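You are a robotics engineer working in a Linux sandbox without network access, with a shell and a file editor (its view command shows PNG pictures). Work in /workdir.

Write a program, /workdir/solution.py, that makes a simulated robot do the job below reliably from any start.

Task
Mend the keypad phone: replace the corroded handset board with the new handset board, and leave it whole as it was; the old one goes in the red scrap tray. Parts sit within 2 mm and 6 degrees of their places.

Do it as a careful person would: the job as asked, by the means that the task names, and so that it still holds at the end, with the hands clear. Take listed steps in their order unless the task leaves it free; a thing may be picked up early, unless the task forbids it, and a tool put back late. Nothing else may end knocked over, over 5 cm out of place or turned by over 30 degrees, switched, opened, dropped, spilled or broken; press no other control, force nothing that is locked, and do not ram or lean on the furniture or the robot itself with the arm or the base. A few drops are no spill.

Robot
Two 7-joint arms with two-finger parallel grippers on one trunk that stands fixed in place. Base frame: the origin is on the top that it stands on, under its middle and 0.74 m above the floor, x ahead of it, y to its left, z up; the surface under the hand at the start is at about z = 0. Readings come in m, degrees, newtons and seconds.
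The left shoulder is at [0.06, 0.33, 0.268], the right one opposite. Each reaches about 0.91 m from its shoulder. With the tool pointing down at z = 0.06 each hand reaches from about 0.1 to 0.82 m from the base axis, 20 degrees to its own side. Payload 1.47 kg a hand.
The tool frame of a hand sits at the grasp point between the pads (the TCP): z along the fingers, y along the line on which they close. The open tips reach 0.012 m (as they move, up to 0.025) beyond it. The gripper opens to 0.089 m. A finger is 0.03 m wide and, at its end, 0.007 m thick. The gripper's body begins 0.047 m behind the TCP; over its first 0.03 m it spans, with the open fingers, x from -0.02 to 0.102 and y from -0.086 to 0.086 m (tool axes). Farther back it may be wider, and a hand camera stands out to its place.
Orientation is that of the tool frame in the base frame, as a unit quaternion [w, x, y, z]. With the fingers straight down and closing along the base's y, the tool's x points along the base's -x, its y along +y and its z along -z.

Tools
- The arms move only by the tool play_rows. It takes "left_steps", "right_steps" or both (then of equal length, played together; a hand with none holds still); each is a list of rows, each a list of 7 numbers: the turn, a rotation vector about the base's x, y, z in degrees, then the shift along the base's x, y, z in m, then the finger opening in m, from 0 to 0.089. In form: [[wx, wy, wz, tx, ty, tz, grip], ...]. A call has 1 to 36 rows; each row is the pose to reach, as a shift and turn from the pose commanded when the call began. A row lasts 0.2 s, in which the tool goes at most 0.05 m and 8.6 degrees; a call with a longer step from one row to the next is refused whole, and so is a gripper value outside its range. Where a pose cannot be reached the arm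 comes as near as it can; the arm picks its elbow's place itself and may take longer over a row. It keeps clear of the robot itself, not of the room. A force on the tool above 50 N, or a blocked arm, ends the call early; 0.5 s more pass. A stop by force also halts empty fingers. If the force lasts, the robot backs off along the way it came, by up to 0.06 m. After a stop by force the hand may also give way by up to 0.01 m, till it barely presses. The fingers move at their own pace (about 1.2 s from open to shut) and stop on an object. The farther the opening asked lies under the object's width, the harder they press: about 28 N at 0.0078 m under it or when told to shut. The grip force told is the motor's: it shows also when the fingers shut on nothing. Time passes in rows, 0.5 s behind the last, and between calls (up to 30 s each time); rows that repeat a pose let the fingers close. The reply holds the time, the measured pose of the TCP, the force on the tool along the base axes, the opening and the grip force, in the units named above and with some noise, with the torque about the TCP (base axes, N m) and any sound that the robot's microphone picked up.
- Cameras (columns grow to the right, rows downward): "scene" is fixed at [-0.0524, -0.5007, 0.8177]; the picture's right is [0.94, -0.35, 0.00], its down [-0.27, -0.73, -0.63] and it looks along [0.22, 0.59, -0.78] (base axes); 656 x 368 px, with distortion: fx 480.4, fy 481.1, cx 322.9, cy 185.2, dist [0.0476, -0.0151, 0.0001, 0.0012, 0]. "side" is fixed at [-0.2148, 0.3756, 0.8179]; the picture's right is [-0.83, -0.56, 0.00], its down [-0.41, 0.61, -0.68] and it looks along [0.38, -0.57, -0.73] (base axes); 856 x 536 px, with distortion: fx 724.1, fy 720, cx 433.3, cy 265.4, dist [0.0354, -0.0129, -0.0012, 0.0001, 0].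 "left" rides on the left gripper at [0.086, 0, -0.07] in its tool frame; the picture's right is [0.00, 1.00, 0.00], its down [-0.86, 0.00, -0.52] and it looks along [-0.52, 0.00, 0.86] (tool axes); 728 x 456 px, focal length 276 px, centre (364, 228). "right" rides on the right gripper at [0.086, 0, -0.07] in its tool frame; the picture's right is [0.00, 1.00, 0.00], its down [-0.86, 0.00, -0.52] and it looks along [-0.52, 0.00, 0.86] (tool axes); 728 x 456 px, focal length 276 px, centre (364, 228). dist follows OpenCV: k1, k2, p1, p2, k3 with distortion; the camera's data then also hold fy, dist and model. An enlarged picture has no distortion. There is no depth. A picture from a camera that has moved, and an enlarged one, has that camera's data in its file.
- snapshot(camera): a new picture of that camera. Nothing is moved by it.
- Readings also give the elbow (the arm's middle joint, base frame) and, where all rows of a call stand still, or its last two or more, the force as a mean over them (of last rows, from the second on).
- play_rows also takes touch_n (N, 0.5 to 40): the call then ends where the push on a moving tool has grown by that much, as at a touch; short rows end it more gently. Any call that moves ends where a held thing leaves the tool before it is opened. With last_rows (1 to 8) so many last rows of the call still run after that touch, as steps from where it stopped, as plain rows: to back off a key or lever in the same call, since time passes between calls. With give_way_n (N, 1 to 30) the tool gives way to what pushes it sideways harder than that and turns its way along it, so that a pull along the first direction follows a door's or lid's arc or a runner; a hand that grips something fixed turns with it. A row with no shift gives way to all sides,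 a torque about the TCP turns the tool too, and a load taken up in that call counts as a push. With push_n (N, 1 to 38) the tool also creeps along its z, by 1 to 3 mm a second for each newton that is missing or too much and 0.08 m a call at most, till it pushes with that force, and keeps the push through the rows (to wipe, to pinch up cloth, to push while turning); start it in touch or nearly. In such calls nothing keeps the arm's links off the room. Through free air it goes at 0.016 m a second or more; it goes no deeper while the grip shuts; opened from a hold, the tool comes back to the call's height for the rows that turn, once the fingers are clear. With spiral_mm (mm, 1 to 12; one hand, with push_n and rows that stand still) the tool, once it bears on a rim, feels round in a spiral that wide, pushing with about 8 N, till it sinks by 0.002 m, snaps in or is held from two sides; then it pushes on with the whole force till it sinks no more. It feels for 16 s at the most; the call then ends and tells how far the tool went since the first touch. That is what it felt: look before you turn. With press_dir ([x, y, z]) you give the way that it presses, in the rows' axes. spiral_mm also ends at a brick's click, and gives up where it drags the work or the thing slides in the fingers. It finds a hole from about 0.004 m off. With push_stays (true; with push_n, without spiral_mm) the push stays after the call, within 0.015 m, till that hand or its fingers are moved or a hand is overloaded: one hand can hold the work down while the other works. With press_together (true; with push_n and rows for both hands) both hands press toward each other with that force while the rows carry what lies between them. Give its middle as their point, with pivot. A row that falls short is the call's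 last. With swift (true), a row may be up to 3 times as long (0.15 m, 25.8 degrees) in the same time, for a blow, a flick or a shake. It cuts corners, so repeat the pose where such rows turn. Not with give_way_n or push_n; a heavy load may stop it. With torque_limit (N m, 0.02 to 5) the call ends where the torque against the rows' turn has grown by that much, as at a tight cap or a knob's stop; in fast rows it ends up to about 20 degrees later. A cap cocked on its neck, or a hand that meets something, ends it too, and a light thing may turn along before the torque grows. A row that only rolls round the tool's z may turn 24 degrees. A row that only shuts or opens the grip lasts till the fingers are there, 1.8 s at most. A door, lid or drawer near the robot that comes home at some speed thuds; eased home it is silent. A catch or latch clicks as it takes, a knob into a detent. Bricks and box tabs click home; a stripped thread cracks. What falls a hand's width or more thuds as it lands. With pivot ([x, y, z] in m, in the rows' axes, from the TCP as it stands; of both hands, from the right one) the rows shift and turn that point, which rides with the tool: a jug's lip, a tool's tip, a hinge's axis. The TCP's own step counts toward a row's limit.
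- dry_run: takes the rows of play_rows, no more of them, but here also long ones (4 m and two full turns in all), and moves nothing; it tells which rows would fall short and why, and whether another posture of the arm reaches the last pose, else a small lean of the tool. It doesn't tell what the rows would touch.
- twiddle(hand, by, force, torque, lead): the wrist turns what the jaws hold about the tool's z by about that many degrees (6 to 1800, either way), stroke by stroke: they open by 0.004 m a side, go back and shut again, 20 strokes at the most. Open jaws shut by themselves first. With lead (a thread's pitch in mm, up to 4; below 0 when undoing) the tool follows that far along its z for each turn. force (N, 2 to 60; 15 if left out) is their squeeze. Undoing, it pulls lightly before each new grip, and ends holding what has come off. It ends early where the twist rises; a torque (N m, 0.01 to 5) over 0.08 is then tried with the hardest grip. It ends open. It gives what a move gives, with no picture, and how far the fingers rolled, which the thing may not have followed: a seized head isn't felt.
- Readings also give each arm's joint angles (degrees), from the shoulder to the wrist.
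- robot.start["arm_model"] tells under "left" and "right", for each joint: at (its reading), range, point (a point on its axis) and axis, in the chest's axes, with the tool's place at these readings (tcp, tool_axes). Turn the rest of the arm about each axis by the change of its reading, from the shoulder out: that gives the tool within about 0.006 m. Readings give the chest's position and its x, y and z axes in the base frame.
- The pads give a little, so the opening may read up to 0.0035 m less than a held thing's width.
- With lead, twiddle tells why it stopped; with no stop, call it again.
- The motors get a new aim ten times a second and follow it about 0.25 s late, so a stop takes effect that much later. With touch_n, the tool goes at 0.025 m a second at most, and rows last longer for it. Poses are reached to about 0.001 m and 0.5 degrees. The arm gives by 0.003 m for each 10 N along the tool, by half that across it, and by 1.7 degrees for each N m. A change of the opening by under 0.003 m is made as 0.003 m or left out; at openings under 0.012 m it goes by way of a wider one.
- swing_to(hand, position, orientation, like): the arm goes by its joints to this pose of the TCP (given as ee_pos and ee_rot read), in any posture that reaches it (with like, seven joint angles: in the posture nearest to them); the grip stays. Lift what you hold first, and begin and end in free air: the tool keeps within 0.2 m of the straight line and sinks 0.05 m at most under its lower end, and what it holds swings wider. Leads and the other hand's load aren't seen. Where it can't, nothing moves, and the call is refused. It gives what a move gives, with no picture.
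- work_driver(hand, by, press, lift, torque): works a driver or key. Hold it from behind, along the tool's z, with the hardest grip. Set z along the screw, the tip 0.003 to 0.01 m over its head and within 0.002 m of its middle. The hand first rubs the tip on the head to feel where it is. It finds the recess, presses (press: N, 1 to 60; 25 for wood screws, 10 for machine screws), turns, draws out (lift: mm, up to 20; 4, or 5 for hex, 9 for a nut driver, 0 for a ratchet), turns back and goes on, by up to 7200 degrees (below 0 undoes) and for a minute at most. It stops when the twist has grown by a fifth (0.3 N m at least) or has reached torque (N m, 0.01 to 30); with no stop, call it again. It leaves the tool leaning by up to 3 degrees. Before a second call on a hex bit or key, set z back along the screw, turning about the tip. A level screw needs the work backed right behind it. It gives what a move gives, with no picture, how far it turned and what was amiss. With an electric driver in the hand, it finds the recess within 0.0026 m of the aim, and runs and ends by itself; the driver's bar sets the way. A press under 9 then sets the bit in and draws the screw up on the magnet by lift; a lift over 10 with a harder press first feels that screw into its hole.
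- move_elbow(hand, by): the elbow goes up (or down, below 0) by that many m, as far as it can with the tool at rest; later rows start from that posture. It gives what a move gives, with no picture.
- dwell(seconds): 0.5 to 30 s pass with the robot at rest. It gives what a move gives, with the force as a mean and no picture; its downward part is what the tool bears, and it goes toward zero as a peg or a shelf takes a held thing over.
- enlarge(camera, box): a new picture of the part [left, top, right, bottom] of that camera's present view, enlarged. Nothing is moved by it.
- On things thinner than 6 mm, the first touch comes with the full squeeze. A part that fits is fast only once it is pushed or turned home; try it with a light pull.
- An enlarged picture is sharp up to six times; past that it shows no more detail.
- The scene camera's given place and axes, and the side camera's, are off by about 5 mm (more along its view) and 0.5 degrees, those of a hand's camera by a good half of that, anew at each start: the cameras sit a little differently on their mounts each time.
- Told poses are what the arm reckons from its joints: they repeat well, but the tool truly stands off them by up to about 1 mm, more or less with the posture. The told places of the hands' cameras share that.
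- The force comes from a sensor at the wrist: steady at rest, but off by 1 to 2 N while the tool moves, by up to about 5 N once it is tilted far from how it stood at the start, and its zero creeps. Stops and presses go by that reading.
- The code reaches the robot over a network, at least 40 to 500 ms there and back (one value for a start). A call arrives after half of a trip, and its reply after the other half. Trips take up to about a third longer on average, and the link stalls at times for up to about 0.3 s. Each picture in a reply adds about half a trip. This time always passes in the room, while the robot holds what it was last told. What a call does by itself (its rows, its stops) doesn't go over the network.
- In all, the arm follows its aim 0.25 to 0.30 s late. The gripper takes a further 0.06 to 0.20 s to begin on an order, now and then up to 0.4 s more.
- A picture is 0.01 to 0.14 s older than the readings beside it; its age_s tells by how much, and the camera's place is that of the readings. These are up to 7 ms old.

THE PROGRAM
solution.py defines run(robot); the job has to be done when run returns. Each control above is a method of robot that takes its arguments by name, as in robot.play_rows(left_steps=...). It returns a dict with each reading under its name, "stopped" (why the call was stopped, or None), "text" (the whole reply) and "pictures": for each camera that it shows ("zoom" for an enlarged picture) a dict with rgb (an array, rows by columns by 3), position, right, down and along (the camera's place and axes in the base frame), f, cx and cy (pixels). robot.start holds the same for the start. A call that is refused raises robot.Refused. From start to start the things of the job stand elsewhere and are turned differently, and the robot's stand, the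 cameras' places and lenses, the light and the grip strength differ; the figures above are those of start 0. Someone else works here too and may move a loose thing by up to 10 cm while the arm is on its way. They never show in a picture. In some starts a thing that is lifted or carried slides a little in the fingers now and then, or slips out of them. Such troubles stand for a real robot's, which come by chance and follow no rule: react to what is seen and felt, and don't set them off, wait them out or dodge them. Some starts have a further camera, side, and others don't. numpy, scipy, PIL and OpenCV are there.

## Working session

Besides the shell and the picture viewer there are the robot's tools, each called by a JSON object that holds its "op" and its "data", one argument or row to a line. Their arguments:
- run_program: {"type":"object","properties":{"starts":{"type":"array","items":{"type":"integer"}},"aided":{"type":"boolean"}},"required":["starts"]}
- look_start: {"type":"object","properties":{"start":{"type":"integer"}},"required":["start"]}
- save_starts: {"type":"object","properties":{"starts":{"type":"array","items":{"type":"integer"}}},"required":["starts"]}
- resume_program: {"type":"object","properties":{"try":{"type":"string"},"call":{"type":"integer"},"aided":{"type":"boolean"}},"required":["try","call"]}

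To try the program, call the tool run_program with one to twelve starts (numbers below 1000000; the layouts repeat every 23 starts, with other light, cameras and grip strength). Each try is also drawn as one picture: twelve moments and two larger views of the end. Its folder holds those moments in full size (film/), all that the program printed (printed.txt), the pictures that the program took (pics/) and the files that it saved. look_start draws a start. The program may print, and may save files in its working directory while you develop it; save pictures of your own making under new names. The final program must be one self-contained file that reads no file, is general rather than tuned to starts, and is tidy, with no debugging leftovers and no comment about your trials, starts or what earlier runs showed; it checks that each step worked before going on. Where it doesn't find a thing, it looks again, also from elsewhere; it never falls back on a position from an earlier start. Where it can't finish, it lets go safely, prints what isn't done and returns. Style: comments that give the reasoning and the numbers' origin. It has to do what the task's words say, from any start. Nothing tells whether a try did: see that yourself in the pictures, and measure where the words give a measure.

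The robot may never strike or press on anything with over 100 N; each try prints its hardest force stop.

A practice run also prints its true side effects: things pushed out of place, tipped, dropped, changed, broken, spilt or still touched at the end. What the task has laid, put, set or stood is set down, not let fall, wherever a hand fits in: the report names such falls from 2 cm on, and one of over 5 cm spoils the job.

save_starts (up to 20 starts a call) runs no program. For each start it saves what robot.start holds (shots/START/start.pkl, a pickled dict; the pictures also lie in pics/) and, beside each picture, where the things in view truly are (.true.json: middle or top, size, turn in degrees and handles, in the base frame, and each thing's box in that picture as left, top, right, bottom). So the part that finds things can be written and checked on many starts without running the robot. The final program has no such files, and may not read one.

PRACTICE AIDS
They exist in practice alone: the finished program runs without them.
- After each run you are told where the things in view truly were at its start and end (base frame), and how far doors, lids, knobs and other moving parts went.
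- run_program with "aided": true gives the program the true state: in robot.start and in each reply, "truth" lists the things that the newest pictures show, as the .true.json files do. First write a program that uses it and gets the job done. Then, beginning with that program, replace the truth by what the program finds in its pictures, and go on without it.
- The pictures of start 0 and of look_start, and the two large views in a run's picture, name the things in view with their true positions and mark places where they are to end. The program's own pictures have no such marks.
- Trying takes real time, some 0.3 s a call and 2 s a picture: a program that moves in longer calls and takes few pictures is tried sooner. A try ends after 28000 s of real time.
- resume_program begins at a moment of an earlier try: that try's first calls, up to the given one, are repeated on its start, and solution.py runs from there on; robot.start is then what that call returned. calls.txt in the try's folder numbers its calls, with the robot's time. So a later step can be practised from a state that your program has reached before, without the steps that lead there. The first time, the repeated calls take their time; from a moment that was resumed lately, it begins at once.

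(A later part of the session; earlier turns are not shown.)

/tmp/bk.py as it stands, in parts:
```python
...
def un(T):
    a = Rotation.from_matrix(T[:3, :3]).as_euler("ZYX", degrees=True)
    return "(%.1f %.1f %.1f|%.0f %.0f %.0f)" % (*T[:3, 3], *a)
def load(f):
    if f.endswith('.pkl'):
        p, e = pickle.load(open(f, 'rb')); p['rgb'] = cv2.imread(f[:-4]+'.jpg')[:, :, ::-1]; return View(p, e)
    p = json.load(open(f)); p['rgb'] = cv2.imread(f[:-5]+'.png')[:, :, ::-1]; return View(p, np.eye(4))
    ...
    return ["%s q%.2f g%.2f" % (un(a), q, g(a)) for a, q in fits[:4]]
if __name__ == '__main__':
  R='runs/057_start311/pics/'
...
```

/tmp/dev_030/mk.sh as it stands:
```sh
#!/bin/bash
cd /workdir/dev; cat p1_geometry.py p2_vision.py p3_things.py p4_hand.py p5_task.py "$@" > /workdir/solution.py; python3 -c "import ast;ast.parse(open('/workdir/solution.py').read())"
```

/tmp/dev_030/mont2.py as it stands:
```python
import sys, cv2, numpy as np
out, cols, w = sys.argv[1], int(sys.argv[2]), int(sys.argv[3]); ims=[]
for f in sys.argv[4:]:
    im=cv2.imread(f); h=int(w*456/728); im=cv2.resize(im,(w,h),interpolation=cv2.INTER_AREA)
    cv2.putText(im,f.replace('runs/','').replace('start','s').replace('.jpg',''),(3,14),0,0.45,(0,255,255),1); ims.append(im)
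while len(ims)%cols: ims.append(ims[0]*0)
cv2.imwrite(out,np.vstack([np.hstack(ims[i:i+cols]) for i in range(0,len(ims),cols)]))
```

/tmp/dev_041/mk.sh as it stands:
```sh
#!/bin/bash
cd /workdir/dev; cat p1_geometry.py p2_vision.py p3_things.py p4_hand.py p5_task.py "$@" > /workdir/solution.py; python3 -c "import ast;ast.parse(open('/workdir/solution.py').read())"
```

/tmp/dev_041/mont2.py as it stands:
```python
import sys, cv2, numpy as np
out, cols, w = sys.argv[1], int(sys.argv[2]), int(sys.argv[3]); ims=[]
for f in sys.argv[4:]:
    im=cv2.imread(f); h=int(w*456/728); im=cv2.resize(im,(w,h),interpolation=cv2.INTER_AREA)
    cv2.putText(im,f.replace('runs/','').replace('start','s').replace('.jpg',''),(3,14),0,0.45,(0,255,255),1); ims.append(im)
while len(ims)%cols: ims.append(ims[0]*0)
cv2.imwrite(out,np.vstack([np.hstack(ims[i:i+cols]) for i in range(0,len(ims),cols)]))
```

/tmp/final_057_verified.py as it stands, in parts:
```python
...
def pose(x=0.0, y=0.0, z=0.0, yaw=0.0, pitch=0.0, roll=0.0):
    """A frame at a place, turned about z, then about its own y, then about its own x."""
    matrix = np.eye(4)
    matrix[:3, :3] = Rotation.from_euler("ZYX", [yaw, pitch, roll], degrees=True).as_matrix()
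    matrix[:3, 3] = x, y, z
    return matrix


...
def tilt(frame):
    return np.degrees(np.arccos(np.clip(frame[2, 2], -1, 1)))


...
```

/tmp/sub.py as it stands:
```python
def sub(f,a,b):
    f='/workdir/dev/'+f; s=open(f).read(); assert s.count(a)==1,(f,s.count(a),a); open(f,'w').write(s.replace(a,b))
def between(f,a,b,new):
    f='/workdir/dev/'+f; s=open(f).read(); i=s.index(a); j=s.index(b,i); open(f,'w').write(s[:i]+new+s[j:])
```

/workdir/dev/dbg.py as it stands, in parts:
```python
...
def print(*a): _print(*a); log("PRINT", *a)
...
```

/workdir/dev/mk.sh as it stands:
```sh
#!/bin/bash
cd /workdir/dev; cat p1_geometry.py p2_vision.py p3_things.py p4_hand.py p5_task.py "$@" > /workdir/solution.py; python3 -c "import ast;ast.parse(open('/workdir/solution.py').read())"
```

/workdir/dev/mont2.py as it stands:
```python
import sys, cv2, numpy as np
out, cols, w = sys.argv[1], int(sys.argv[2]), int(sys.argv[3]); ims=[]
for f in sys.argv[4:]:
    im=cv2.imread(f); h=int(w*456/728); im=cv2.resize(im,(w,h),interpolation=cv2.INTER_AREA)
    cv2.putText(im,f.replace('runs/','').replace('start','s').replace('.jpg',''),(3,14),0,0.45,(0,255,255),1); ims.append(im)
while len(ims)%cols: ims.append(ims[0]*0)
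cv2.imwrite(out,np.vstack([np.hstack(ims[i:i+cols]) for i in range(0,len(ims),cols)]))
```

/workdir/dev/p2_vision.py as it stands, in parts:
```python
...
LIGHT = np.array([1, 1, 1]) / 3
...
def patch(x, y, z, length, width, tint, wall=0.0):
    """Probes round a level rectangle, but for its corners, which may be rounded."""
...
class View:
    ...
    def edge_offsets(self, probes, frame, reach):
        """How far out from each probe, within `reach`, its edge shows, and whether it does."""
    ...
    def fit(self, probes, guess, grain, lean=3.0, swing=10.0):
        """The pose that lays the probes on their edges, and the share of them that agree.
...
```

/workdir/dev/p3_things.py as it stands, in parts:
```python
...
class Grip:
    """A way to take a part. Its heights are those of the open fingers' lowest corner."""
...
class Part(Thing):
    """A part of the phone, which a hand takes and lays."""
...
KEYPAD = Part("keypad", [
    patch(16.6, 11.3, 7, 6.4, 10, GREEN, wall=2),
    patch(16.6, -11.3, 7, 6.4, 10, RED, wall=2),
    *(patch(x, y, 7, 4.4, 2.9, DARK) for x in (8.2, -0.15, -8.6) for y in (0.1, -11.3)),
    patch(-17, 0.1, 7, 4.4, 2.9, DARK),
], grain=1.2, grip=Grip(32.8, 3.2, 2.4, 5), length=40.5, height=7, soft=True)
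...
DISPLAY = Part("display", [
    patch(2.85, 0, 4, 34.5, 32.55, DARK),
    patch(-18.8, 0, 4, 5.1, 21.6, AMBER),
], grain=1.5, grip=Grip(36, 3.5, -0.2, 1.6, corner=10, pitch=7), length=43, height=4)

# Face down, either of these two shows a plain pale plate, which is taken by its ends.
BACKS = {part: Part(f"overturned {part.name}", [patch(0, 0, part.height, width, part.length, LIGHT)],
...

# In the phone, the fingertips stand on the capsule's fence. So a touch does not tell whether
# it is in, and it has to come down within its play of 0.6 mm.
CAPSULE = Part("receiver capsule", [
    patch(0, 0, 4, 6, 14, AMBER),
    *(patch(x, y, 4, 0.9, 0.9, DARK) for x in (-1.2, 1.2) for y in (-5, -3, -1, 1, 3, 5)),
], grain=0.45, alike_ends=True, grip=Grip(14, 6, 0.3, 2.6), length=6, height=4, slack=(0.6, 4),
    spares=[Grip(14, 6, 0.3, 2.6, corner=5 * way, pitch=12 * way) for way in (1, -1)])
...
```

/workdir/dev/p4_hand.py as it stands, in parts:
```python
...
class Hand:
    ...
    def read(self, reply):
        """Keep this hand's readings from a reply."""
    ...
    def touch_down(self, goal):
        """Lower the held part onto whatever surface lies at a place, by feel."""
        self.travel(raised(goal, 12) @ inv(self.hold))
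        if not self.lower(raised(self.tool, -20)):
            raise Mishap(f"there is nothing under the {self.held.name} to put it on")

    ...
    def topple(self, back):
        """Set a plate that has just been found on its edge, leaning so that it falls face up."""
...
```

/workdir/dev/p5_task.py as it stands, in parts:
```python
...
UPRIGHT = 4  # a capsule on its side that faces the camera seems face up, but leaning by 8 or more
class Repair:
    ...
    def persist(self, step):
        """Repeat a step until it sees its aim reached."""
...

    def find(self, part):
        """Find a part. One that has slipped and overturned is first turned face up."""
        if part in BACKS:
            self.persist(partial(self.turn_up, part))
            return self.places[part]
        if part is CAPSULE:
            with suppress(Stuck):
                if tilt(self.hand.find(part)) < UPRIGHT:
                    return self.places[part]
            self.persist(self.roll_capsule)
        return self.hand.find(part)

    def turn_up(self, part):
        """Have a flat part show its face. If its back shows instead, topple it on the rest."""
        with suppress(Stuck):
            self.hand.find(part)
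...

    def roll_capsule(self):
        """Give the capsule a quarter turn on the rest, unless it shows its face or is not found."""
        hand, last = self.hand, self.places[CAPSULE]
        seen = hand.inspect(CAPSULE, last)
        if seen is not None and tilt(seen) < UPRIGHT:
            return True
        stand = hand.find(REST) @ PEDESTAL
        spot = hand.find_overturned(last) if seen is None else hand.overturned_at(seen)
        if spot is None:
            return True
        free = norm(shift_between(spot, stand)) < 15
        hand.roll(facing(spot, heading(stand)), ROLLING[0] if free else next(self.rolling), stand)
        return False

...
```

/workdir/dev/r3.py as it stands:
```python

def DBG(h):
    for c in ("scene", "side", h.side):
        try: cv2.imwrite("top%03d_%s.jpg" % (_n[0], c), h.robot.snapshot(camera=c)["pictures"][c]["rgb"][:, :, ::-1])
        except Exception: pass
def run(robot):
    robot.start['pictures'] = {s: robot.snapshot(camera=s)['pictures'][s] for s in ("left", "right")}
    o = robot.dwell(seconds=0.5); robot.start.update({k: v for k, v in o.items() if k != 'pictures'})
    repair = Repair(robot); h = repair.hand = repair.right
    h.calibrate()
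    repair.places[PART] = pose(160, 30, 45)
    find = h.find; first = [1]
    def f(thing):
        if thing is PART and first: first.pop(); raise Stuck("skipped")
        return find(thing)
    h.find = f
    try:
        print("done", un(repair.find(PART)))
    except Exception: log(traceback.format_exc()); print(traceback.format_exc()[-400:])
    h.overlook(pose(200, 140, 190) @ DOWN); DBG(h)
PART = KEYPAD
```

```bash
cd /workdir; grep -v "misfit" runs/058_start311/log.txt | cut -c1-190 | sed 's/ J \[.*//' | grep -v "^      #.*w[0-9.]* 0.0 *$" | head -90
```

```text
      #0 t497 r (163.50 33.80 77.40|-0.46 0.12 0.34) F [0.1, 0.6, -0.6] w35.6 0.1 
 > calibrate 
      #1 t500 r (234.60 0.20 190.60|0.11 0.00 -0.23) F [-0.2, 0.5, -0.3] w49.6 0.1 
    cal v003 (1.70 -1.17 -1.67|-0.06 0.04 0.05) (86.70 -0.07 -70.30|90.14 -0.13 -31.16) [1.0, 1.0, 1.0, 1.0, 1.0, 1.0, 0.27, 0.15, 0.23, 1.0, 1.0, 1.0, 1.0, 1.0, 1.0, 0.12, 0.08, 0.23, 1.0, 
 > find cream rest 
      #4 t504 r (235.10 0.10 189.20|0.23 0.00 -0.23) F [0.0, 0.4, -0.3] w15.7 0.1 
    look v007 cream rest (184.85 185.43 6.73|-0.11 -0.01 0.01) q 1.0 4
    look v009 cream rest (184.83 185.24 6.43|-0.10 -0.02 0.08) q 1.0 2
 > find overturned keypad 
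      #12 t516 r (205.20 -0.10 190.40|-0.34 -0.11 0.11) F [0.1, 0.4, -0.1] w15.7 0.1 
    look v013 overturned keypad None q 0.93 4
      #14 t518 r (205.50 0.00 190.40|-0.34 -0.11 0.11) F [0.1, 0.4, -0.3] w15.7 0.1 
    look v015 overturned keypad None q 0.93 4
      #16 t520 r (162.80 4.10 188.90|0.34 0.11 -0.11) F [0.2, 0.4, -0.4] w15.7 0.2 
    look v017 overturned keypad None q 0.77 19
    look v019 overturned keypad None q 0.77 14
    look v023 overturned keypad None q 0.73 205
      #24 t533 r (167.80 1.30 190.70|-0.23 -0.23 0.00) F [0.3, 0.4, -0.3] w15.7 0.2 
    look v025 overturned keypad None q 0.87 4
      #26 t536 r (203.70 3.00 190.50|-0.23 0.23 0.34) F [-0.1, 0.3, -0.2] w15.7 0.1 
    look v027 overturned keypad None q 0.93 4
    look v029 overturned keypad None q 0.93 4
      #30 t540 r (164.30 110.00 190.60|0.23 0.34 -0.11) F [0.4, 0.4, -0.1] w15.7 0.1 
      #32 t543 r (150.60 46.60 190.10|-0.23 -0.23 0.34) F [0.1, 0.6, -0.3] w15.7 0.1 
    look v033 overturned keypad (163.06 40.45 33.96|-86.24 -34.04 -6.01) q 1.0 129
      #34 t550 r (163.10 40.40 71.60|93.73 0.41 -0.07) F [0.0, 0.8, 0.0] w47.6 0.1 
    look v035 overturned keypad None q 0.77 4
      #36 t555 r (149.90 47.20 190.60|-0.00 -0.23 0.23) F [0.3, 0.4, -0.1] w15.7 0.1 
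    look v037 overturned keypad (157.77 41.66 0.19|87.93 17.64 -8.74) q 0.77 144
      #38 t562 r (158.10 40.70 65.70|87.89 0.09 0.40) F [0.2, 0.5, -0.3] w47.6 0.1 
    look v039 overturned keypad (154.12 41.63 10.41|90.49 25.01 0.13) q 0.77 4
      #40 t564 r (153.20 41.80 66.20|90.40 0.24 -0.08) F [0.1, 0.5, -0.2] w47.6 0.1 
    look v041 overturned keypad (154.07 41.50 10.27|90.42 25.92 0.64) q 0.77 4
 > clasp overturned keypad (154.07 41.50 10.27|90.42 25.92 0.64) G(t0 c0 p-12 w40 a0) 
   > settle (154.29 66.03 38.23|90.28 13.92 -179.41) 
      #44 t571 r (154.30 66.30 38.30|90.07 13.89 0.58) F [0.1, 0.3, -0.3] w44.5 0.1 
   > lower (154.22 62.10 30.14|90.28 13.92 -179.41) 
      #45 t573 r (154.40 65.40 35.50|90.07 13.89 0.58) F [0.3, 0.4, 0.6] w44.5 0.3 stopped in row 8 (right hand): the force on the tool changed by as much as was asked; the 
PRINT Trying another grip: the fingers do not get down round the overturned keypad.
 > release 
      #46 t574 r (154.40 65.40 35.50|90.07 13.89 0.58) F [0.3, 0.5, 0.2] w44.5 0.1 
      #47 t578 r (154.20 64.50 66.80|90.07 13.89 0.58) F [0.2, 0.6, -0.2] w44.5 0.1 
    look v049 overturned keypad (153.99 41.53 10.18|90.03 25.58 0.96) q 0.77 4
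 > clasp overturned keypad (153.99 41.53 10.18|90.03 25.58 0.96) G(t0 c0 p-30 w40 a0) 
      #50 t581 r (153.70 59.10 66.50|89.40 -4.05 0.99) F [0.2, 0.2, -0.2] w44.5 0.1 
      #51 t583 r (154.30 58.80 43.30|89.56 -4.54 0.99) F [0.3, 0.4, -0.2] w44.5 0.1 
   > settle (154.61 59.00 43.55|89.55 -4.42 -179.13) 
   > lower (154.46 55.12 35.44|89.55 -4.42 -179.13) 
      #52 t586 r (155.10 58.10 41.00|89.56 -4.45 0.91) F [0.4, 0.6, 0.3] w44.5 0.3 stopped in row 8 (right hand): the force on the tool changed by as much as was asked; the 
PRINT Trying another grip: the fingers do not get down round the overturned keypad.
 > release 
      #54 t590 r (154.60 58.40 66.30|89.55 -4.62 1.07) F [0.4, 0.6, -0.2] w44.5 0.1 
      #55 t591 r (154.40 41.10 66.20|90.00 0.16 -0.16) F [0.3, 0.6, -0.1] w47.6 0.1 
    look v056 overturned keypad (154.25 41.90 10.07|89.27 25.46 0.21) q 0.77 4
 > clasp overturned keypad (154.25 41.90 10.07|89.27 25.46 0.21) G(t0 c13 p-12 w40 a0) 
   > settle (154.83 77.89 32.67|89.23 13.46 -179.81) 
   > lower (154.75 74.02 24.55|89.23 13.46 -179.81) 
      #59 t599 r (154.80 77.00 29.90|89.28 13.48 0.08) F [0.3, 0.3, 0.0] w44.5 0.0 stopped in row 8 (right hand): the force on the tool changed by as much as was asked; the 
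PRINT Trying another grip: the fingers do not get down round the overturned keypad.
 > release 
      #60 t600 r (154.80 77.00 29.90|89.29 13.48 0.24) F [0.4, 0.2, -0.2] w44.5 0.1 
      #61 t603 r (154.70 76.80 66.60|89.20 13.41 0.15) F [0.3, 0.2, -0.3] w44.5 0.1 
      #62 t605 r (154.80 41.60 65.00|89.35 -0.00 -0.32) F [0.3, 0.4, -0.2] w47.6 0.1 
    look v063 overturned keypad (154.13 41.43 9.61|89.20 25.74 0.15) q 0.77 4
 > clasp overturned keypad (154.13 41.43 9.61|89.20 25.74 0.15) G(t0 c13 p-30 w40 a0) 
      #65 t610 r (155.00 71.10 37.40|89.26 -4.29 0.27) F [0.3, 0.3, 0.2] w44.5 0.1 
   > settle (154.64 70.66 37.31|89.12 -4.26 -179.87) 
   > lower (154.56 66.75 29.20|89.12 -4.26 -179.87) 
      #67 t614 r (154.70 69.80 35.20|89.10 -4.46 0.12) F [0.4, 0.5, 0.6] w44.8 0.0 stopped in row 7 (right hand): the force on the tool changed by as much as was asked; the 
PRINT Trying another grip: the fingers do not get down round the overturned keypad.
 > release 
      #68 t615 r (154.70 69.80 35.20|89.10 -4.46 0.12) F [0.4, 0.3, 0.4] w44.8 0.1 
      #70 t620 r (154.50 41.50 66.00|89.03 -0.24 -0.08) F [0.1, 0.5, -0.2] w47.6 0.1 
    look v071 overturned keypad (154.19 41.70 9.92|89.09 26.48 -0.27) q 0.77 4
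 > clasp overturned keypad (154.19 41.70 9.92|89.09 26.48 -0.27) G(t0 c-13 p-12 w40 a0) 
      #73 t624 r (153.10 55.20 43.00|89.27 14.46 0.07) F [0.1, 0.3, -0.1] w44.5 0.1 
   > settle (154.23 54.91 43.42|89.15 14.48 179.75) 
      #74 t626 r (154.10 55.70 43.50|89.30 14.55 -0.33) F [0.6, 0.5, -0.2] w44.5 0.1 
   > lower (154.21 50.90 35.37|89.15 14.48 179.75) 
      #76 t632 r (154.40 51.80 37.10|89.07 14.46 -0.28) F [0.5, 0.5, -0.4] w45.6 1.5 stopped in row 15 (right hand): the force on the tool changed by as much as was asked; the
    look v077 overturned keypad (151.53 36.91 4.97|90.07 18.37 -1.07) q 0.77 9
PRINT Trying another grip: the overturned keypad does not show between the fingers.
 > release 
      #78 t634 r (153.70 51.50 37.30|89.07 14.46 -0.28) F [0.3, 0.4, -0.2] w45.6 1.7 
      #79 t637 r (154.10 51.00 66.70|89.07 14.46 -0.28) F [0.0, 0.3, -0.6] w45.6 1.5 
    look v081 overturned keypad None q 0.6 205
PRINT Trying again: the overturned keypad has moved.
 > let_go 
 > release 
      #83 t644 r (154.60 42.40 73.60|89.19 0.00 0.16) F [0.6, 0.4, -0.3] w45.1 0.1 
```

```bash
cd /workdir; R=runs/058_start311; python3 dev/mont2.py /tmp/m.png 3 485 $R/v033.jpg $R/v071.jpg $R/v077.jpg $R/v081.jpg $R/v084.jpg $(ls $R/top*right.jpg | tail -1) || ls $R | tr '\n' ' '
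```

```text
calls.txt film film.png log.txt pics printed.txt solution.py top138_right.jpg top138_scene.jpg top138_side.jpg v003.jpg v003.pkl v005.jpg v005.pkl v007.jpg v007.pkl v009.jpg v009.pkl v011.jpg v011.pkl v013.jpg v013.pkl v015.jpg v015.pkl v017.jpg v017.pkl v019.jpg v019.pkl v021.jpg v021.pkl v023.jpg v023.pkl v025.jpg v025.pkl v027.jpg v027.pkl v029.jpg v029.pkl v031.jpg v031.pkl v033.jpg v033.pkl v035.jpg v035.pkl v037.jpg v037.pkl v039.jpg v039.pkl v041.jpg v041.pkl v049.jpg v049.pkl v056.jpg v056.pkl v063.jpg v063.pkl v071.jpg v071.pkl v077.jpg v077.pkl v081.jpg v081.pkl v085.jpg v085.pkl v087.jpg v087.pkl v089.jpg v089.pkl v091.jpg v091.pkl v093.jpg v093.pkl v095.jpg v095.pkl v097.jpg v097.pkl v099.jpg v099.pkl v101.jpg v101.pkl v103.jpg v103.pkl v105.jpg v105.pkl v107.jpg v107.pkl v109.jpg v109.pkl v111.jpg v111.pkl v113.jpg v113.pkl v115.jpg v115.pkl v117.jpg v117.pkl v119.jpg v119.pkl v121.jpg v121.pkl v123.jpg v123.pkl v125.jpg v125.pkl v127.jpg v127.pkl v129.jpg v129.pkl v131.jpg v131.pkl v133.jpg v133.pkl v135.jpg v135.pkl v137.jpg v137.pkl [ WARN:0@0.021] global loadsave.cpp:275 findDecoder imread_('runs/058_start311/v084.jpg'): can't open/read file: check file path/integrity
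Traceback (most recent call last):
  File "/workdir/dev/mont2.py", line 4, in <module>
    im=cv2.imread(f); h=int(w*456/728); im=cv2.resize(im,(w,h),interpolation=cv2.INTER_AREA)
                                           ~~~~~~~~~~^^^^^^^^^^^^^^^^^^^^^^^^^^^^^^^^^^^^^^^
cv2.error: OpenCV(4.12.0) /io/opencv/modules/imgproc/src/resize.cpp:4208: error: (-215:Assertion failed) !ssize.empty() in function 'resize'
```

View /tmp/m.png

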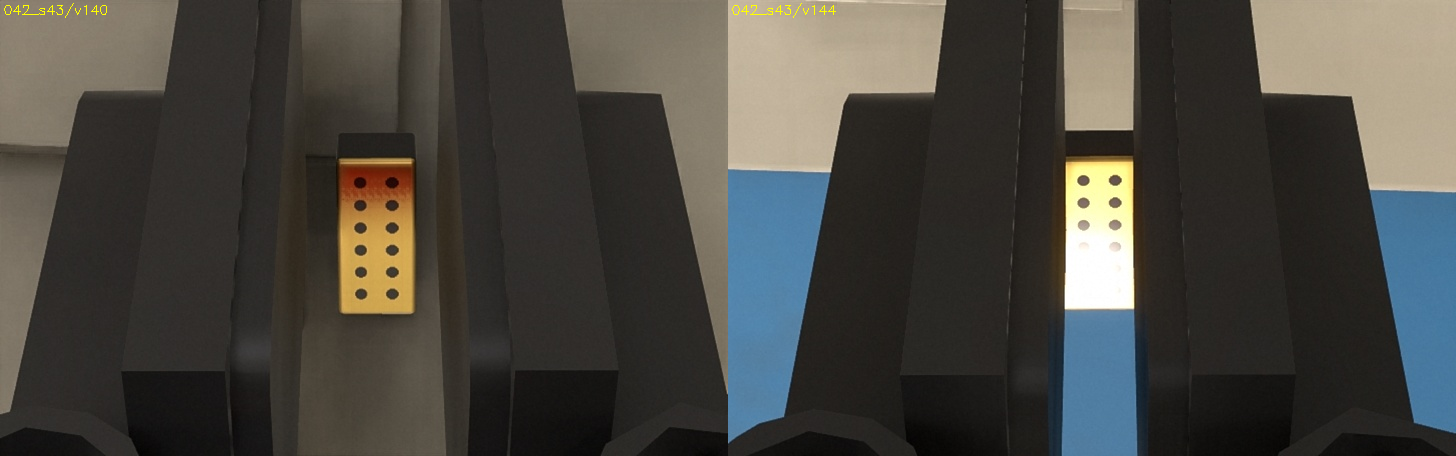

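```bash
cd /workdir; R=runs/058_start311; python3 dev/mont2.py /tmp/m2.png 3 485 $R/v033.jpg $R/v071.jpg $R/v077.jpg $R/v081.jpg $R/v085.jpg $R/top138_right.jpg
```

```text
(no output)
```

View /tmp/m2.png

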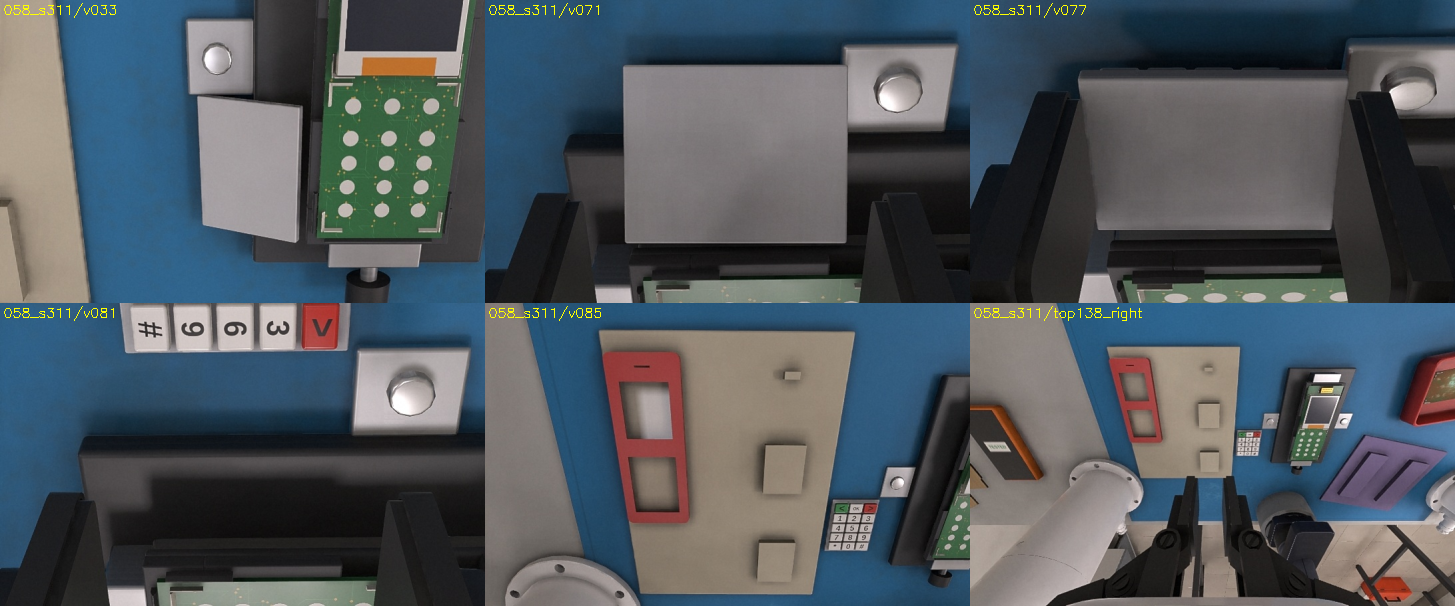

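```bash
cd /workdir; cat > /tmp/bk3.py <<'EOF'
exec(open('/tmp/bk.py').read().split("if __name__")[0])
for f in ('v071', 'v041', 'v056'):
  v = load('runs/058_start311/%s.pkl' % f)
  for L in (44, 45, 45.5, 46, 46.5, 47, 48):
    pr = patch(0, 0, 7, 37, L, LIGHT)
    a, q = max((v.fit(pr, pose(154.2+d, 41.6, 10, 90, 26), 1.5) for d in (-2.5, 0, 2.5)), key=itemgetter(1))
    at, al, out, off, sh = v.edge_offsets(pr, a, 0.8)
    print(f, L, un(a), '%.2f' % q, [round(float(off[sh & (pr['out'] @ o > .5)].mean()), 2) for o in ((1,0,0),(-1,0,0),(0,1,0),(0,-1,0))])
EOF
python3 /tmp/bk3.py 2>/dev/null
```

```text
v071 44 (156.4 44.2 12.6|89 20 1) 0.84 [-0.02, -0.01, 0.02, 0.35]
v071 45 (156.9 43.4 11.8|89 22 -0) 0.88 [-0.01, -0.01, 0.04, -0.1]
v071 45.5 (156.9 42.3 10.6|89 24 -0) 0.94 [-0.01, -0.01, 0.02, -0.11]
v071 46 (156.8 41.2 9.4|89 28 -1) 0.94 [0.01, 0.01, -0.01, -0.08]
v071 46.5 (156.8 40.3 8.7|89 32 -1) 0.84 [0.04, 0.04, -0.15, -0.13]
v071 47 (157.2 39.5 7.9|90 32 -6) 0.75 [0.35, 0.02, -0.02, -0.1]
v071 48 (155.8 41.3 9.6|89 28 -0) 0.74 [-0.0, -0.0, nan, -0.07]
v041 44 (156.2 43.8 12.7|90 20 2) 0.84 [-0.01, -0.01, 0.01, 0.36]
v041 45 (156.7 43.2 12.0|90 22 1) 0.91 [-0.01, -0.01, 0.03, -0.09]
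v041 45.5 (156.7 42.0 10.8|90 25 1) 0.94 [-0.01, -0.01, 0.01, -0.1]
v041 46 (156.7 40.8 9.6|91 28 0) 0.94 [0.0, 0.01, -0.01, -0.08]
v041 46.5 (156.6 39.9 8.8|90 32 1) 0.88 [0.03, 0.03, -0.13, -0.1]
v041 47 (156.2 40.6 9.4|91 29 1) 0.72 [0.0, 0.01, nan, -0.07]
v041 48 (155.7 40.7 9.5|91 29 0) 0.74 [-0.0, -0.0, nan, -0.07]
v056 44 (156.4 44.3 12.7|89 20 1) 0.81 [0.01, -0.01, 0.01, 0.36]
v056 45 (156.9 43.7 12.0|89 21 0) 0.91 [-0.02, -0.01, 0.03, -0.1]
v056 45.5 (156.9 42.6 10.8|89 24 -0) 0.94 [-0.02, -0.01, 0.02, -0.11]
v056 46 (157.0 41.3 9.6|90 27 -1) 0.94 [-0.0, -0.0, 0.0, -0.08]
v056 46.5 (157.0 40.3 8.6|90 31 -2) 0.91 [0.08, 0.03, -0.06, -0.09]
v056 47 (157.3 39.5 7.9|91 32 -5) 0.81 [0.29, 0.02, -0.02, -0.11]
v056 48 (156.0 41.2 9.4|90 28 -1) 0.74 [-0.01, -0.0, nan, -0.07]
```

```bash
cd /workdir/dev; python3 - <<'EOF'
exec(open('/tmp/sub.py').read())
between('p3_things.py', '# Face down, either', "# In the phone, the fingertips stand", '''# Face down, either of these two shows a plain pale plate. It is taken by its ends, with the
# fingertips 6 mm under its top or on what it lies on.
BACKS = {part: Part(f"overturned {part.name}", [patch(0, 0, part.height, width, length, LIGHT)],
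                    grain=1.5, alike_ends=True, face=plain, length=width, height=part.height,
                    grip=Grip(length, 7, part.height - 6, part.height - 2))
         for part, length, width in ((KEYPAD, 45.8, 37), (DISPLAY, 43, 36))}

''')
between('p5_task.py', '    def find(self, part):', '    def roll_capsule', '''    def find(self, part):
        """Find a part. One that has slipped and overturned is first turned face up."""
        with suppress(Stuck):
            if tilt(self.hand.find(part)) < UPRIGHT or part is not CAPSULE:
                return self.places[part]
        if part is CAPSULE:
            self.persist(self.roll_capsule)
        elif part in BACKS:
            with suppress(Stuck):  # its back is lost too if it falls face up on the way
                self.persist(partial(self.lay_aside, BACKS[part]))
                self.places[part] = self.places[BACKS[part]]
                self.hand.topple(BACKS[part])
        return self.hand.find(part)

''')
EOF
./mk.sh dbg.py r3.py
```

```text
(no output)
```

{"op": "resume_program", "data": {
  "try": "057_start311",
  "call": 267
}}

```text
start 311: the program ran to its end; ended at 615 s after 69 calls; force stops 0; side effects: kp keys is still touched; picture: runs/059_start311/film.png
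truly, at the start (base frame, m): new handset board middle [0.092, -0.117, 0.015], turned -102.0 degrees; keypad middle [0.163, 0.0, 0.031], turned -90.0 degrees; small display middle [0.211, 0.0, 0.029], turned -90.0 degrees; front cover middle [0.19, 0.0, 0.029], turned -90.0 degrees; scrap top [0.245, -0.2, 0.006], turned -79.0 degrees; leaflet middle [0.463, -0.102, 0.133], turned -85.0 degrees; red scrap tray middle [0.245, -0.2, 0.015], turned -79.0 degrees; washer middle [0.247, -0.447, 0.015], turned -90.0 degrees; cream cover rest middle [0.185, 0.185, 0.008], turned -90.0 degrees; washer middle [0.247, -0.492, 0.015], turned -90.0 degrees
truly, at the end (base frame, m): new handset board middle [0.19, 0.0, 0.027], turned -90.0 degrees; keypad middle [0.203, 0.14, 0.163], turned 1.0 degrees; small display middle [0.212, -0.001, 0.029], turned -90.0 degrees; receiver capsule middle [0.239, 0.0, 0.029], turned -89.0 degrees; front cover middle [0.216, 0.239, 0.01], turned -90.0 degrees; corroded handset board middle [0.246, -0.201, 0.007], turned -169.0 degrees; scrap top [0.245, -0.2, 0.006], turned -79.0 degrees; cream cover rest middle [0.185, 0.185, 0.008], turned -90.0 degrees; purple board rest middle [0.084, -0.155, 0.008], turned -102.0 degrees; leaflet middle [0.463, -0.102, 0.133], turned -85.0 degrees; brown return box right front ear middle [0.271, 0.631, 0.002], turned to -0.0 degrees (shut 90.0, open 0.0); mended orange phone middle [0.15, 0.465, 0.008], turned -90.0 degrees; red scrap tray middle [0.245, -0.2, 0.015], turned -79.0 degrees; brown return box inner wall middle [0.15, 0.577, 0.002], turned to -0.0 degrees (shut 90.0, open 0.0); brown return box wall top middle [0.15, 0.605, 0.002], turned to -0.0 degrees (shut 90.0, open 0.0); brown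 return box front wall middle [0.15, 0.632, 0.002], turned to -0.0 degrees (shut 90.0, open 0.0)
truly, parts that move: brown return box right front ear turns from 90 (shut) to 0 (open) degrees: -0 at the start, -0 to -0 on the way, -0 at the end; brown return box inner wall turns from 90 (shut) to 0 (open) degrees: -0 at the start, -0 to -0 on the way, -0 at the end; brown return box wall top turns from 90 (shut) to 0 (open) degrees: -0 at the start, -0 to -0 on the way, -0 at the end; brown return box front wall turns from 90 (shut) to 0 (open) degrees: -0 at the start, -0 to -0 on the way, -0 at the end; brown return box right side turns from 90 (shut) to 0 (open) degrees: 0 at the start, 0 to 0 on the way, 0 at the end
k)
  File "solution.py", line 833, in touch_down
    self.travel(raised(goal, 12) @ inv(self.hold))
    ~~~~~~~~~~~^^^^^^^^^^^^^^^^^^^^^^^^^^^^^^^^^^^
  File "solution.py", line 572, in travel
    self.creep(target)
    ~~~~~~~~~~^^^^^^^^
  File "solution.py", line 556, in creep
    raise Mishap(f"something is in the {self.side} hand's way")
<run_path>.Mishap: something is in the right hand's way
```

```bash
cd /workdir; grep -v "misfit" runs/059_start311/log.txt | cut -c1-230 | sed 's/stopped in row.*J \[/STOP J[/' | tail -n +22
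```

```text
    look v019 overturned keypad None q 1.0 4
      #20 t524 r (164.30 -109.80 190.50|0.11 -0.11 0.23) F [0.1, 0.6, -0.2] w15.7 0.1  J [54, -47, 10, 161, 8, 66, 57]
      #22 t527 r (149.70 -107.30 190.60|0.11 -0.11 0.11) F [0.3, 0.6, -0.2] w15.7 0.0  J [56, -49, 12, 161, 9, 67, 59]
    look v023 overturned keypad None q 0.56 205
      #24 t532 r (200.30 4.60 190.30|-0.34 -0.00 -0.11) F [0.2, 0.8, -0.2] w15.7 0.0  J [50, -19, 16, 142, 6, 57, 62]
    look v025 overturned keypad None q 1.0 4
      #26 t534 r (200.20 4.50 190.30|0.11 0.00 -0.11) F [0.2, 0.3, -0.3] w15.7 0.0  J [50, -19, 16, 142, 6, 57, 62]
    look v027 overturned keypad None q 1.0 4
      #28 t536 r (201.50 4.20 190.30|0.11 -0.00 0.57) F [0.2, 0.3, -0.2] w15.7 0.1  J [50, -19, 16, 142, 6, 56, 62]
    look v029 overturned keypad None q 1.0 4
      #30 t538 r (164.50 110.70 190.70|0.11 -0.34 -0.00) F [-0.1, 0.2, 0.0] w15.7 0.0  J [52, -1, 24, 124, 0, 56, 76]
      #32 t542 r (149.50 43.60 189.70|-0.23 0.23 -0.00) F [0.1, 0.5, 0.1] w15.7 0.0  J [52, -15, 23, 138, 7, 56, 71]
    look v033 overturned keypad (156.80 40.79 12.65|-90.13 -25.15 1.08) q 1.0 14
      #34 t547 r (157.00 40.60 66.40|89.68 0.24 0.08) F [-0.1, 0.5, -0.4] w52.4 0.0  J [56, 1, 19, 146, -1, 33, -14]
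    look v035 overturned keypad (156.98 41.54 9.94|90.69 26.65 -0.04) q 0.94 4
 > clasp overturned keypad (156.98 41.54 9.94|90.69 26.65 -0.04) G(t0 c0 p-12 w46 a0) 
      #36 t549 r (156.20 65.90 65.80|90.73 14.30 -0.07) F [0.1, 0.5, -0.2] w49.6 0.0  J [63, 14, 15, 128, -8, 53, -7]
      #37 t552 r (156.00 66.10 37.20|90.96 14.62 0.45) F [0.1, 0.1, 0.0] w49.6 0.0  J [63, 18, 15, 128, -10, 50, -6]
   > settle (156.66 66.24 36.87|90.70 14.65 179.96) 
      #38 t554 r (156.50 66.10 37.20|90.80 14.71 -0.14) F [0.5, 0.4, -0.5] w49.6 0.1  J [63, 18, 15, 128, -10, 50, -5]
   > lower (156.71 62.20 28.83|90.70 14.65 179.96) 
      #39 t558 r (156.40 63.30 30.00|90.80 14.71 -0.14) F [0.3, 0.5, 0.2] w49.6 0.0 STOP J[63, 18, 15, 129, -11, 48, -5]
    look v040 overturned keypad (156.79 41.05 9.80|90.58 27.05 0.38) q 0.84 4
      #41 t560 r (156.50 63.50 30.30|90.80 14.71 -0.14) F [0.5, 0.7, 0.4] w44.5 24.1  J [63, 18, 15, 129, -11, 48, -5]
      #42 t562 r (156.60 62.70 35.70|90.72 14.70 -0.15) F [0.2, 0.3, -0.4] w44.5 24.2  J [63, 17, 15, 129, -10, 49, -5]
      #43 t565 r (157.00 51.10 74.50|90.74 -11.85 -0.08) F [0.2, 0.3, -0.5] w44.5 24.0  J [59, -3, 17, 154, 12, 18, -26]
    look v044 overturned keypad (157.83 36.87 40.77|90.47 4.30 0.85) q 0.78 19
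    grip (12.66 0.52 34.06|0.61 -16.11 -1.19)
 > bring_over (201.30 146.25 13.09|89.89 0.00 0.00) 
      #45 t568 r (200.30 158.20 66.00|90.29 -16.10 -0.86) F [0.3, 0.3, -0.3] w44.5 23.9  J [59, 15, 14, 134, 2, 15, -20]
    look v046 overturned keypad (201.46 146.55 31.31|89.61 -1.31 0.35) q 0.88 4
    grip (13.04 0.62 34.03|0.75 -14.84 -1.32)
 > touch_down (201.30 146.25 13.09|89.89 0.00 0.00) 
      #47 t570 r (199.60 158.80 59.60|90.67 -14.95 -1.40) F [0.2, 0.2, -0.1] w44.5 24.0  J [61, 16, 12, 133, 0, 16, -18]
   > lower (199.60 158.80 39.60|90.67 -14.95 178.60) 
      #48 t576 r (199.40 158.80 43.50|90.66 -15.03 -1.31) F [0.2, 0.6, 0.2] w44.5 24.1 STOP J[61, 19, 12, 134, -1, 13, -17]
 > release 
      #49 t578 r (199.30 158.80 43.50|90.66 -15.03 -1.31) F [0.1, 0.3, 0.0] w50.4 0.1  J [61, 19, 12, 134, -1, 13, -17]
      #50 t580 r (199.60 158.70 65.90|90.66 -15.03 -1.31) F [0.0, 0.3, -0.2] w50.4 0.0  J [60, 16, 13, 133, 0, 17, -18]
 > find cream rest 
      #51 t585 r (175.60 185.10 190.20|0.23 0.11 0.23) F [0.1, 0.6, -0.2] w15.7 0.2  J [75, 13, 2, 107, 0, 60, 77]
    look v052 cream rest (185.14 185.34 6.36|-0.12 0.00 0.02) q 1.0 2
 > find overturned keypad 
      #53 t590 r (199.70 146.00 66.20|89.84 0.16 -0.00) F [-0.1, 0.3, 0.3] w52.4 0.0  J [64, 19, 10, 122, -5, 40, -12]
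    look v054 overturned keypad (200.87 149.69 13.34|89.93 -0.38 0.07) q 1.0 4
      #55 t592 r (199.70 149.10 66.30|89.68 0.16 -0.00) F [0.2, 0.5, 0.2] w52.4 0.0  J [64, 19, 10, 121, -5, 40, -12]
    look v056 overturned keypad (200.66 149.80 13.06|89.96 -0.42 0.02) q 1.0 4
 > topple overturned keypad 
      #57 t595 r (200.30 162.60 66.00|89.96 34.64 0.41) F [0.3, 0.1, -0.1] w52.4 0.0  J [73, 48, 7, 73, -11, 93, -8]
      #58 t597 r (200.20 162.40 50.10|89.84 35.15 0.03) F [0.4, 0.6, -0.1] w52.4 0.1  J [73, 50, 7, 73, -12, 92, -7]
   > lower (200.67 162.20 40.78|89.96 35.00 180.00) 
      #59 t601 r (200.70 161.90 40.80|90.35 35.15 0.03) F [0.1, 0.1, -0.2] w52.4 0.1  J [73, 51, 7, 74, -12, 91, -8]
      #60 t603 r (200.60 162.00 41.20|90.28 35.05 0.09) F [-0.4, 0.6, 0.8] w44.5 23.5  J [73, 51, 7, 74, -12, 91, -8]
 > touch_down (200.66 153.80 32.06|-90.04 -74.00 180.00) 
      #61 t608 r (201.60 123.00 65.60|90.17 -70.89 -0.52) F [0.2, 0.2, 0.6] w44.5 23.8  J [-2, 72, 52, 155, -24, -60, -64]
      #62 t610 r (200.90 123.70 52.40|91.38 -70.88 -1.38) F [0.3, 0.3, 0.4] w44.5 23.9 STOP J[-1, 74, 50, 153, -26, -60, -64]
Traceback (most recent call last):
  File "solution.py", line 1173, in run
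    print("done", un(repair.find(PART)))
                     ~~~~~~~~~~~^^^^^^
  File "solution.py", line 967, in find
    self.hand.topple(BACKS[part])
    ~~~~~~~~~~~~~~~~^^^^^^^^^^^^^
  File "solution.py", line 1139, in g
    r = f(self, *a, **k)
  File "solution.py", line 876, in topple
    self.touch_down(place @ pose(4, 0, 19, pitch=-106))
    ~~~~~~~~~~~~~~~^^^^^^^^^^^^^^^^^^^^^^^^^^^^^^^^^^^^
  File "solution.py", line 1139, in g
    r = f(self, *a, **k)
  File "solution.py", line 833, in touch_down
    self.travel(raised(goal, 12) @ inv(self.hold))
    ~~~~~~~~~~~^^^^^^^^^^^^^^^^^^^^^^^^^^^^^^^^^^^
  File "solution.py", line 572, in travel
    self.creep(target)
    ~~~~~~~~~~^^^^^^^^
  File "solution.py", line 556, in creep
    raise Mishap(f"something is in the {self.side} hand's way")
<run_path>.Mishap: something is in the right hand's way

PRINT k)
  File "solution.py", line 833, in touch_down
    self.travel(raised(goal, 12) @ inv(self.hold))
    ~~~~~~~~~~~^^^^^^^^^^^^^^^^^^^^^^^^^^^^^^^^^^^
  File "solution.py", line 572, in travel
    self.creep(target)
    ~~~~~~~~~~^^^^^^^^
  File "solution.py", line 556, in creep
    raise Mishap(f"something is in the {self.side} hand's way")
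<run_path>.Mishap: something is in the right hand's way

      #63 t614 r (199.20 139.80 189.50|0.11 -0.11 -0.11) F [0.2, 0.3, -0.3] w44.5 23.6  J [38, 57, 76, 77, 125, -86, -71]
```

```bash
cd /workdir/dev; python3 - <<'EOF'
exec(open('/tmp/sub.py').read())
sub('p4_hand.py', '''        self.touch_down(place @ pose(4, 0, 19, pitch=-106))
        if "DBG" in globals(): DBG(self)
''', '''        try: self.touch_down(place @ pose(4, 0, 19, pitch=-106))
        finally:
            if "DBG" in globals(): DBG(self)
''')
EOF
cat > r4.py <<'EOF'

def run(robot):
    for c in ("scene", "side", "left", "right"):
        cv2.imwrite("now_%s.jpg" % c, robot.snapshot(camera=c)["pictures"][c]["rgb"][:, :, ::-1])
    for c, box in (("scene", [170, 90, 430, 240]), ("side", [250, 150, 600, 370])):
        cv2.imwrite("zoom_%s.jpg" % c, robot.enlarge(camera=c, box=box)["pictures"]["zoom"]["rgb"][:, :, ::-1])
EOF
./mk.sh r4.py; tail -12 ../runs/059_start311/calls.txt
```

```text
325 592.1 s play_rows
326 592.3 s enlarge
327 594.8 s play_rows
328 596.8 s play_rows
329 600.9 s play_rows
330 602.9 s play_rows
331 607.5 s play_rows
332 609.5 s play_rows
333 614.0 s play_rows
334 614.3 s snapshot
335 614.7 s snapshot
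336 615.0 s snapshot
```

{"op": "resume_program", "data": {
  "try": "059_start311",
  "call": 332
}}

```text
start 311: the program ran to its end; ended at 612 s after 6 calls; force stops 0; side effects: kp keys is still touched; picture: runs/060_start311/film.png
truly, at the start (base frame, m): new handset board middle [0.092, -0.117, 0.015], turned -102.0 degrees; keypad middle [0.163, 0.0, 0.031], turned -90.0 degrees; small display middle [0.211, 0.0, 0.029], turned -90.0 degrees; front cover middle [0.19, 0.0, 0.029], turned -90.0 degrees; scrap top [0.245, -0.2, 0.006], turned -79.0 degrees; leaflet middle [0.463, -0.102, 0.133], turned -85.0 degrees; red scrap tray middle [0.245, -0.2, 0.015], turned -79.0 degrees; washer middle [0.247, -0.447, 0.015], turned -90.0 degrees; cream cover rest middle [0.185, 0.185, 0.008], turned -90.0 degrees; washer middle [0.247, -0.492, 0.015], turned -90.0 degrees
truly, at the end (base frame, m): new handset board middle [0.19, 0.0, 0.027], turned -90.0 degrees; keypad middle [0.2, 0.15, 0.048], turned -93.0 degrees; front cover middle [0.216, 0.239, 0.01], turned -90.0 degrees; corroded handset board middle [0.246, -0.201, 0.007], turned -169.0 degrees; scrap top [0.245, -0.2, 0.006], turned -79.0 degrees; cream cover rest middle [0.185, 0.185, 0.008], turned -90.0 degrees; purple board rest middle [0.084, -0.155, 0.008], turned -102.0 degrees; red scrap tray middle [0.245, -0.2, 0.015], turned -79.0 degrees; leaflet middle [0.463, -0.102, 0.133], turned -85.0 degrees; mended orange phone middle [0.15, 0.465, 0.008], turned -90.0 degrees; brown return box right front ear middle [0.271, 0.631, 0.002], turned to -0.0 degrees (shut 90.0, open 0.0); brown return box inner wall middle [0.15, 0.577, 0.002], turned to -0.0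 degrees (shut 90.0, open 0.0); brown return box wall top middle [0.15, 0.605, 0.002], turned to -0.0 degrees (shut 90.0, open 0.0); brown return box front wall middle [0.15, 0.632, 0.002], turned to -0.0 degrees (shut 90.0, open 0.0); leaflet middle [0.469, 0.8, 0.133], turned -90.0 degrees; brown return box right side middle [0.271, 0.731, 0.002], turned to 0.0 degrees (shut 90.0, open 0.0)
truly, parts that move: brown return box right front ear turns from 90 (shut) to 0 (open) degrees: -0 at the start, -0 to -0 on the way, -0 at the end; brown return box inner wall turns from 90 (shut) to 0 (open) degrees: -0 at the start, -0 to -0 on the way, -0 at the end; brown return box wall top turns from 90 (shut) to 0 (open) degrees: -0 at the start, -0 to -0 on the way, -0 at the end; brown return box front wall turns from 90 (shut) to 0 (open) degrees: -0 at the start, -0 to -0 on the way, -0 at the end; brown return box right side turns from 90 (shut) to 0 (open) degrees: 0 at the start, 0 to 0 on the way, 0 at the end
```

```bash
cd /workdir; R=runs/060_start311; python3 dev/mont2.py /tmp/m3.png 2 728 $R/now_scene.jpg $R/now_side.jpg $R/now_left.jpg $R/now_right.jpg $R/zoom_scene.jpg $R/zoom_side.jpg
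```

```text
(no output)
```

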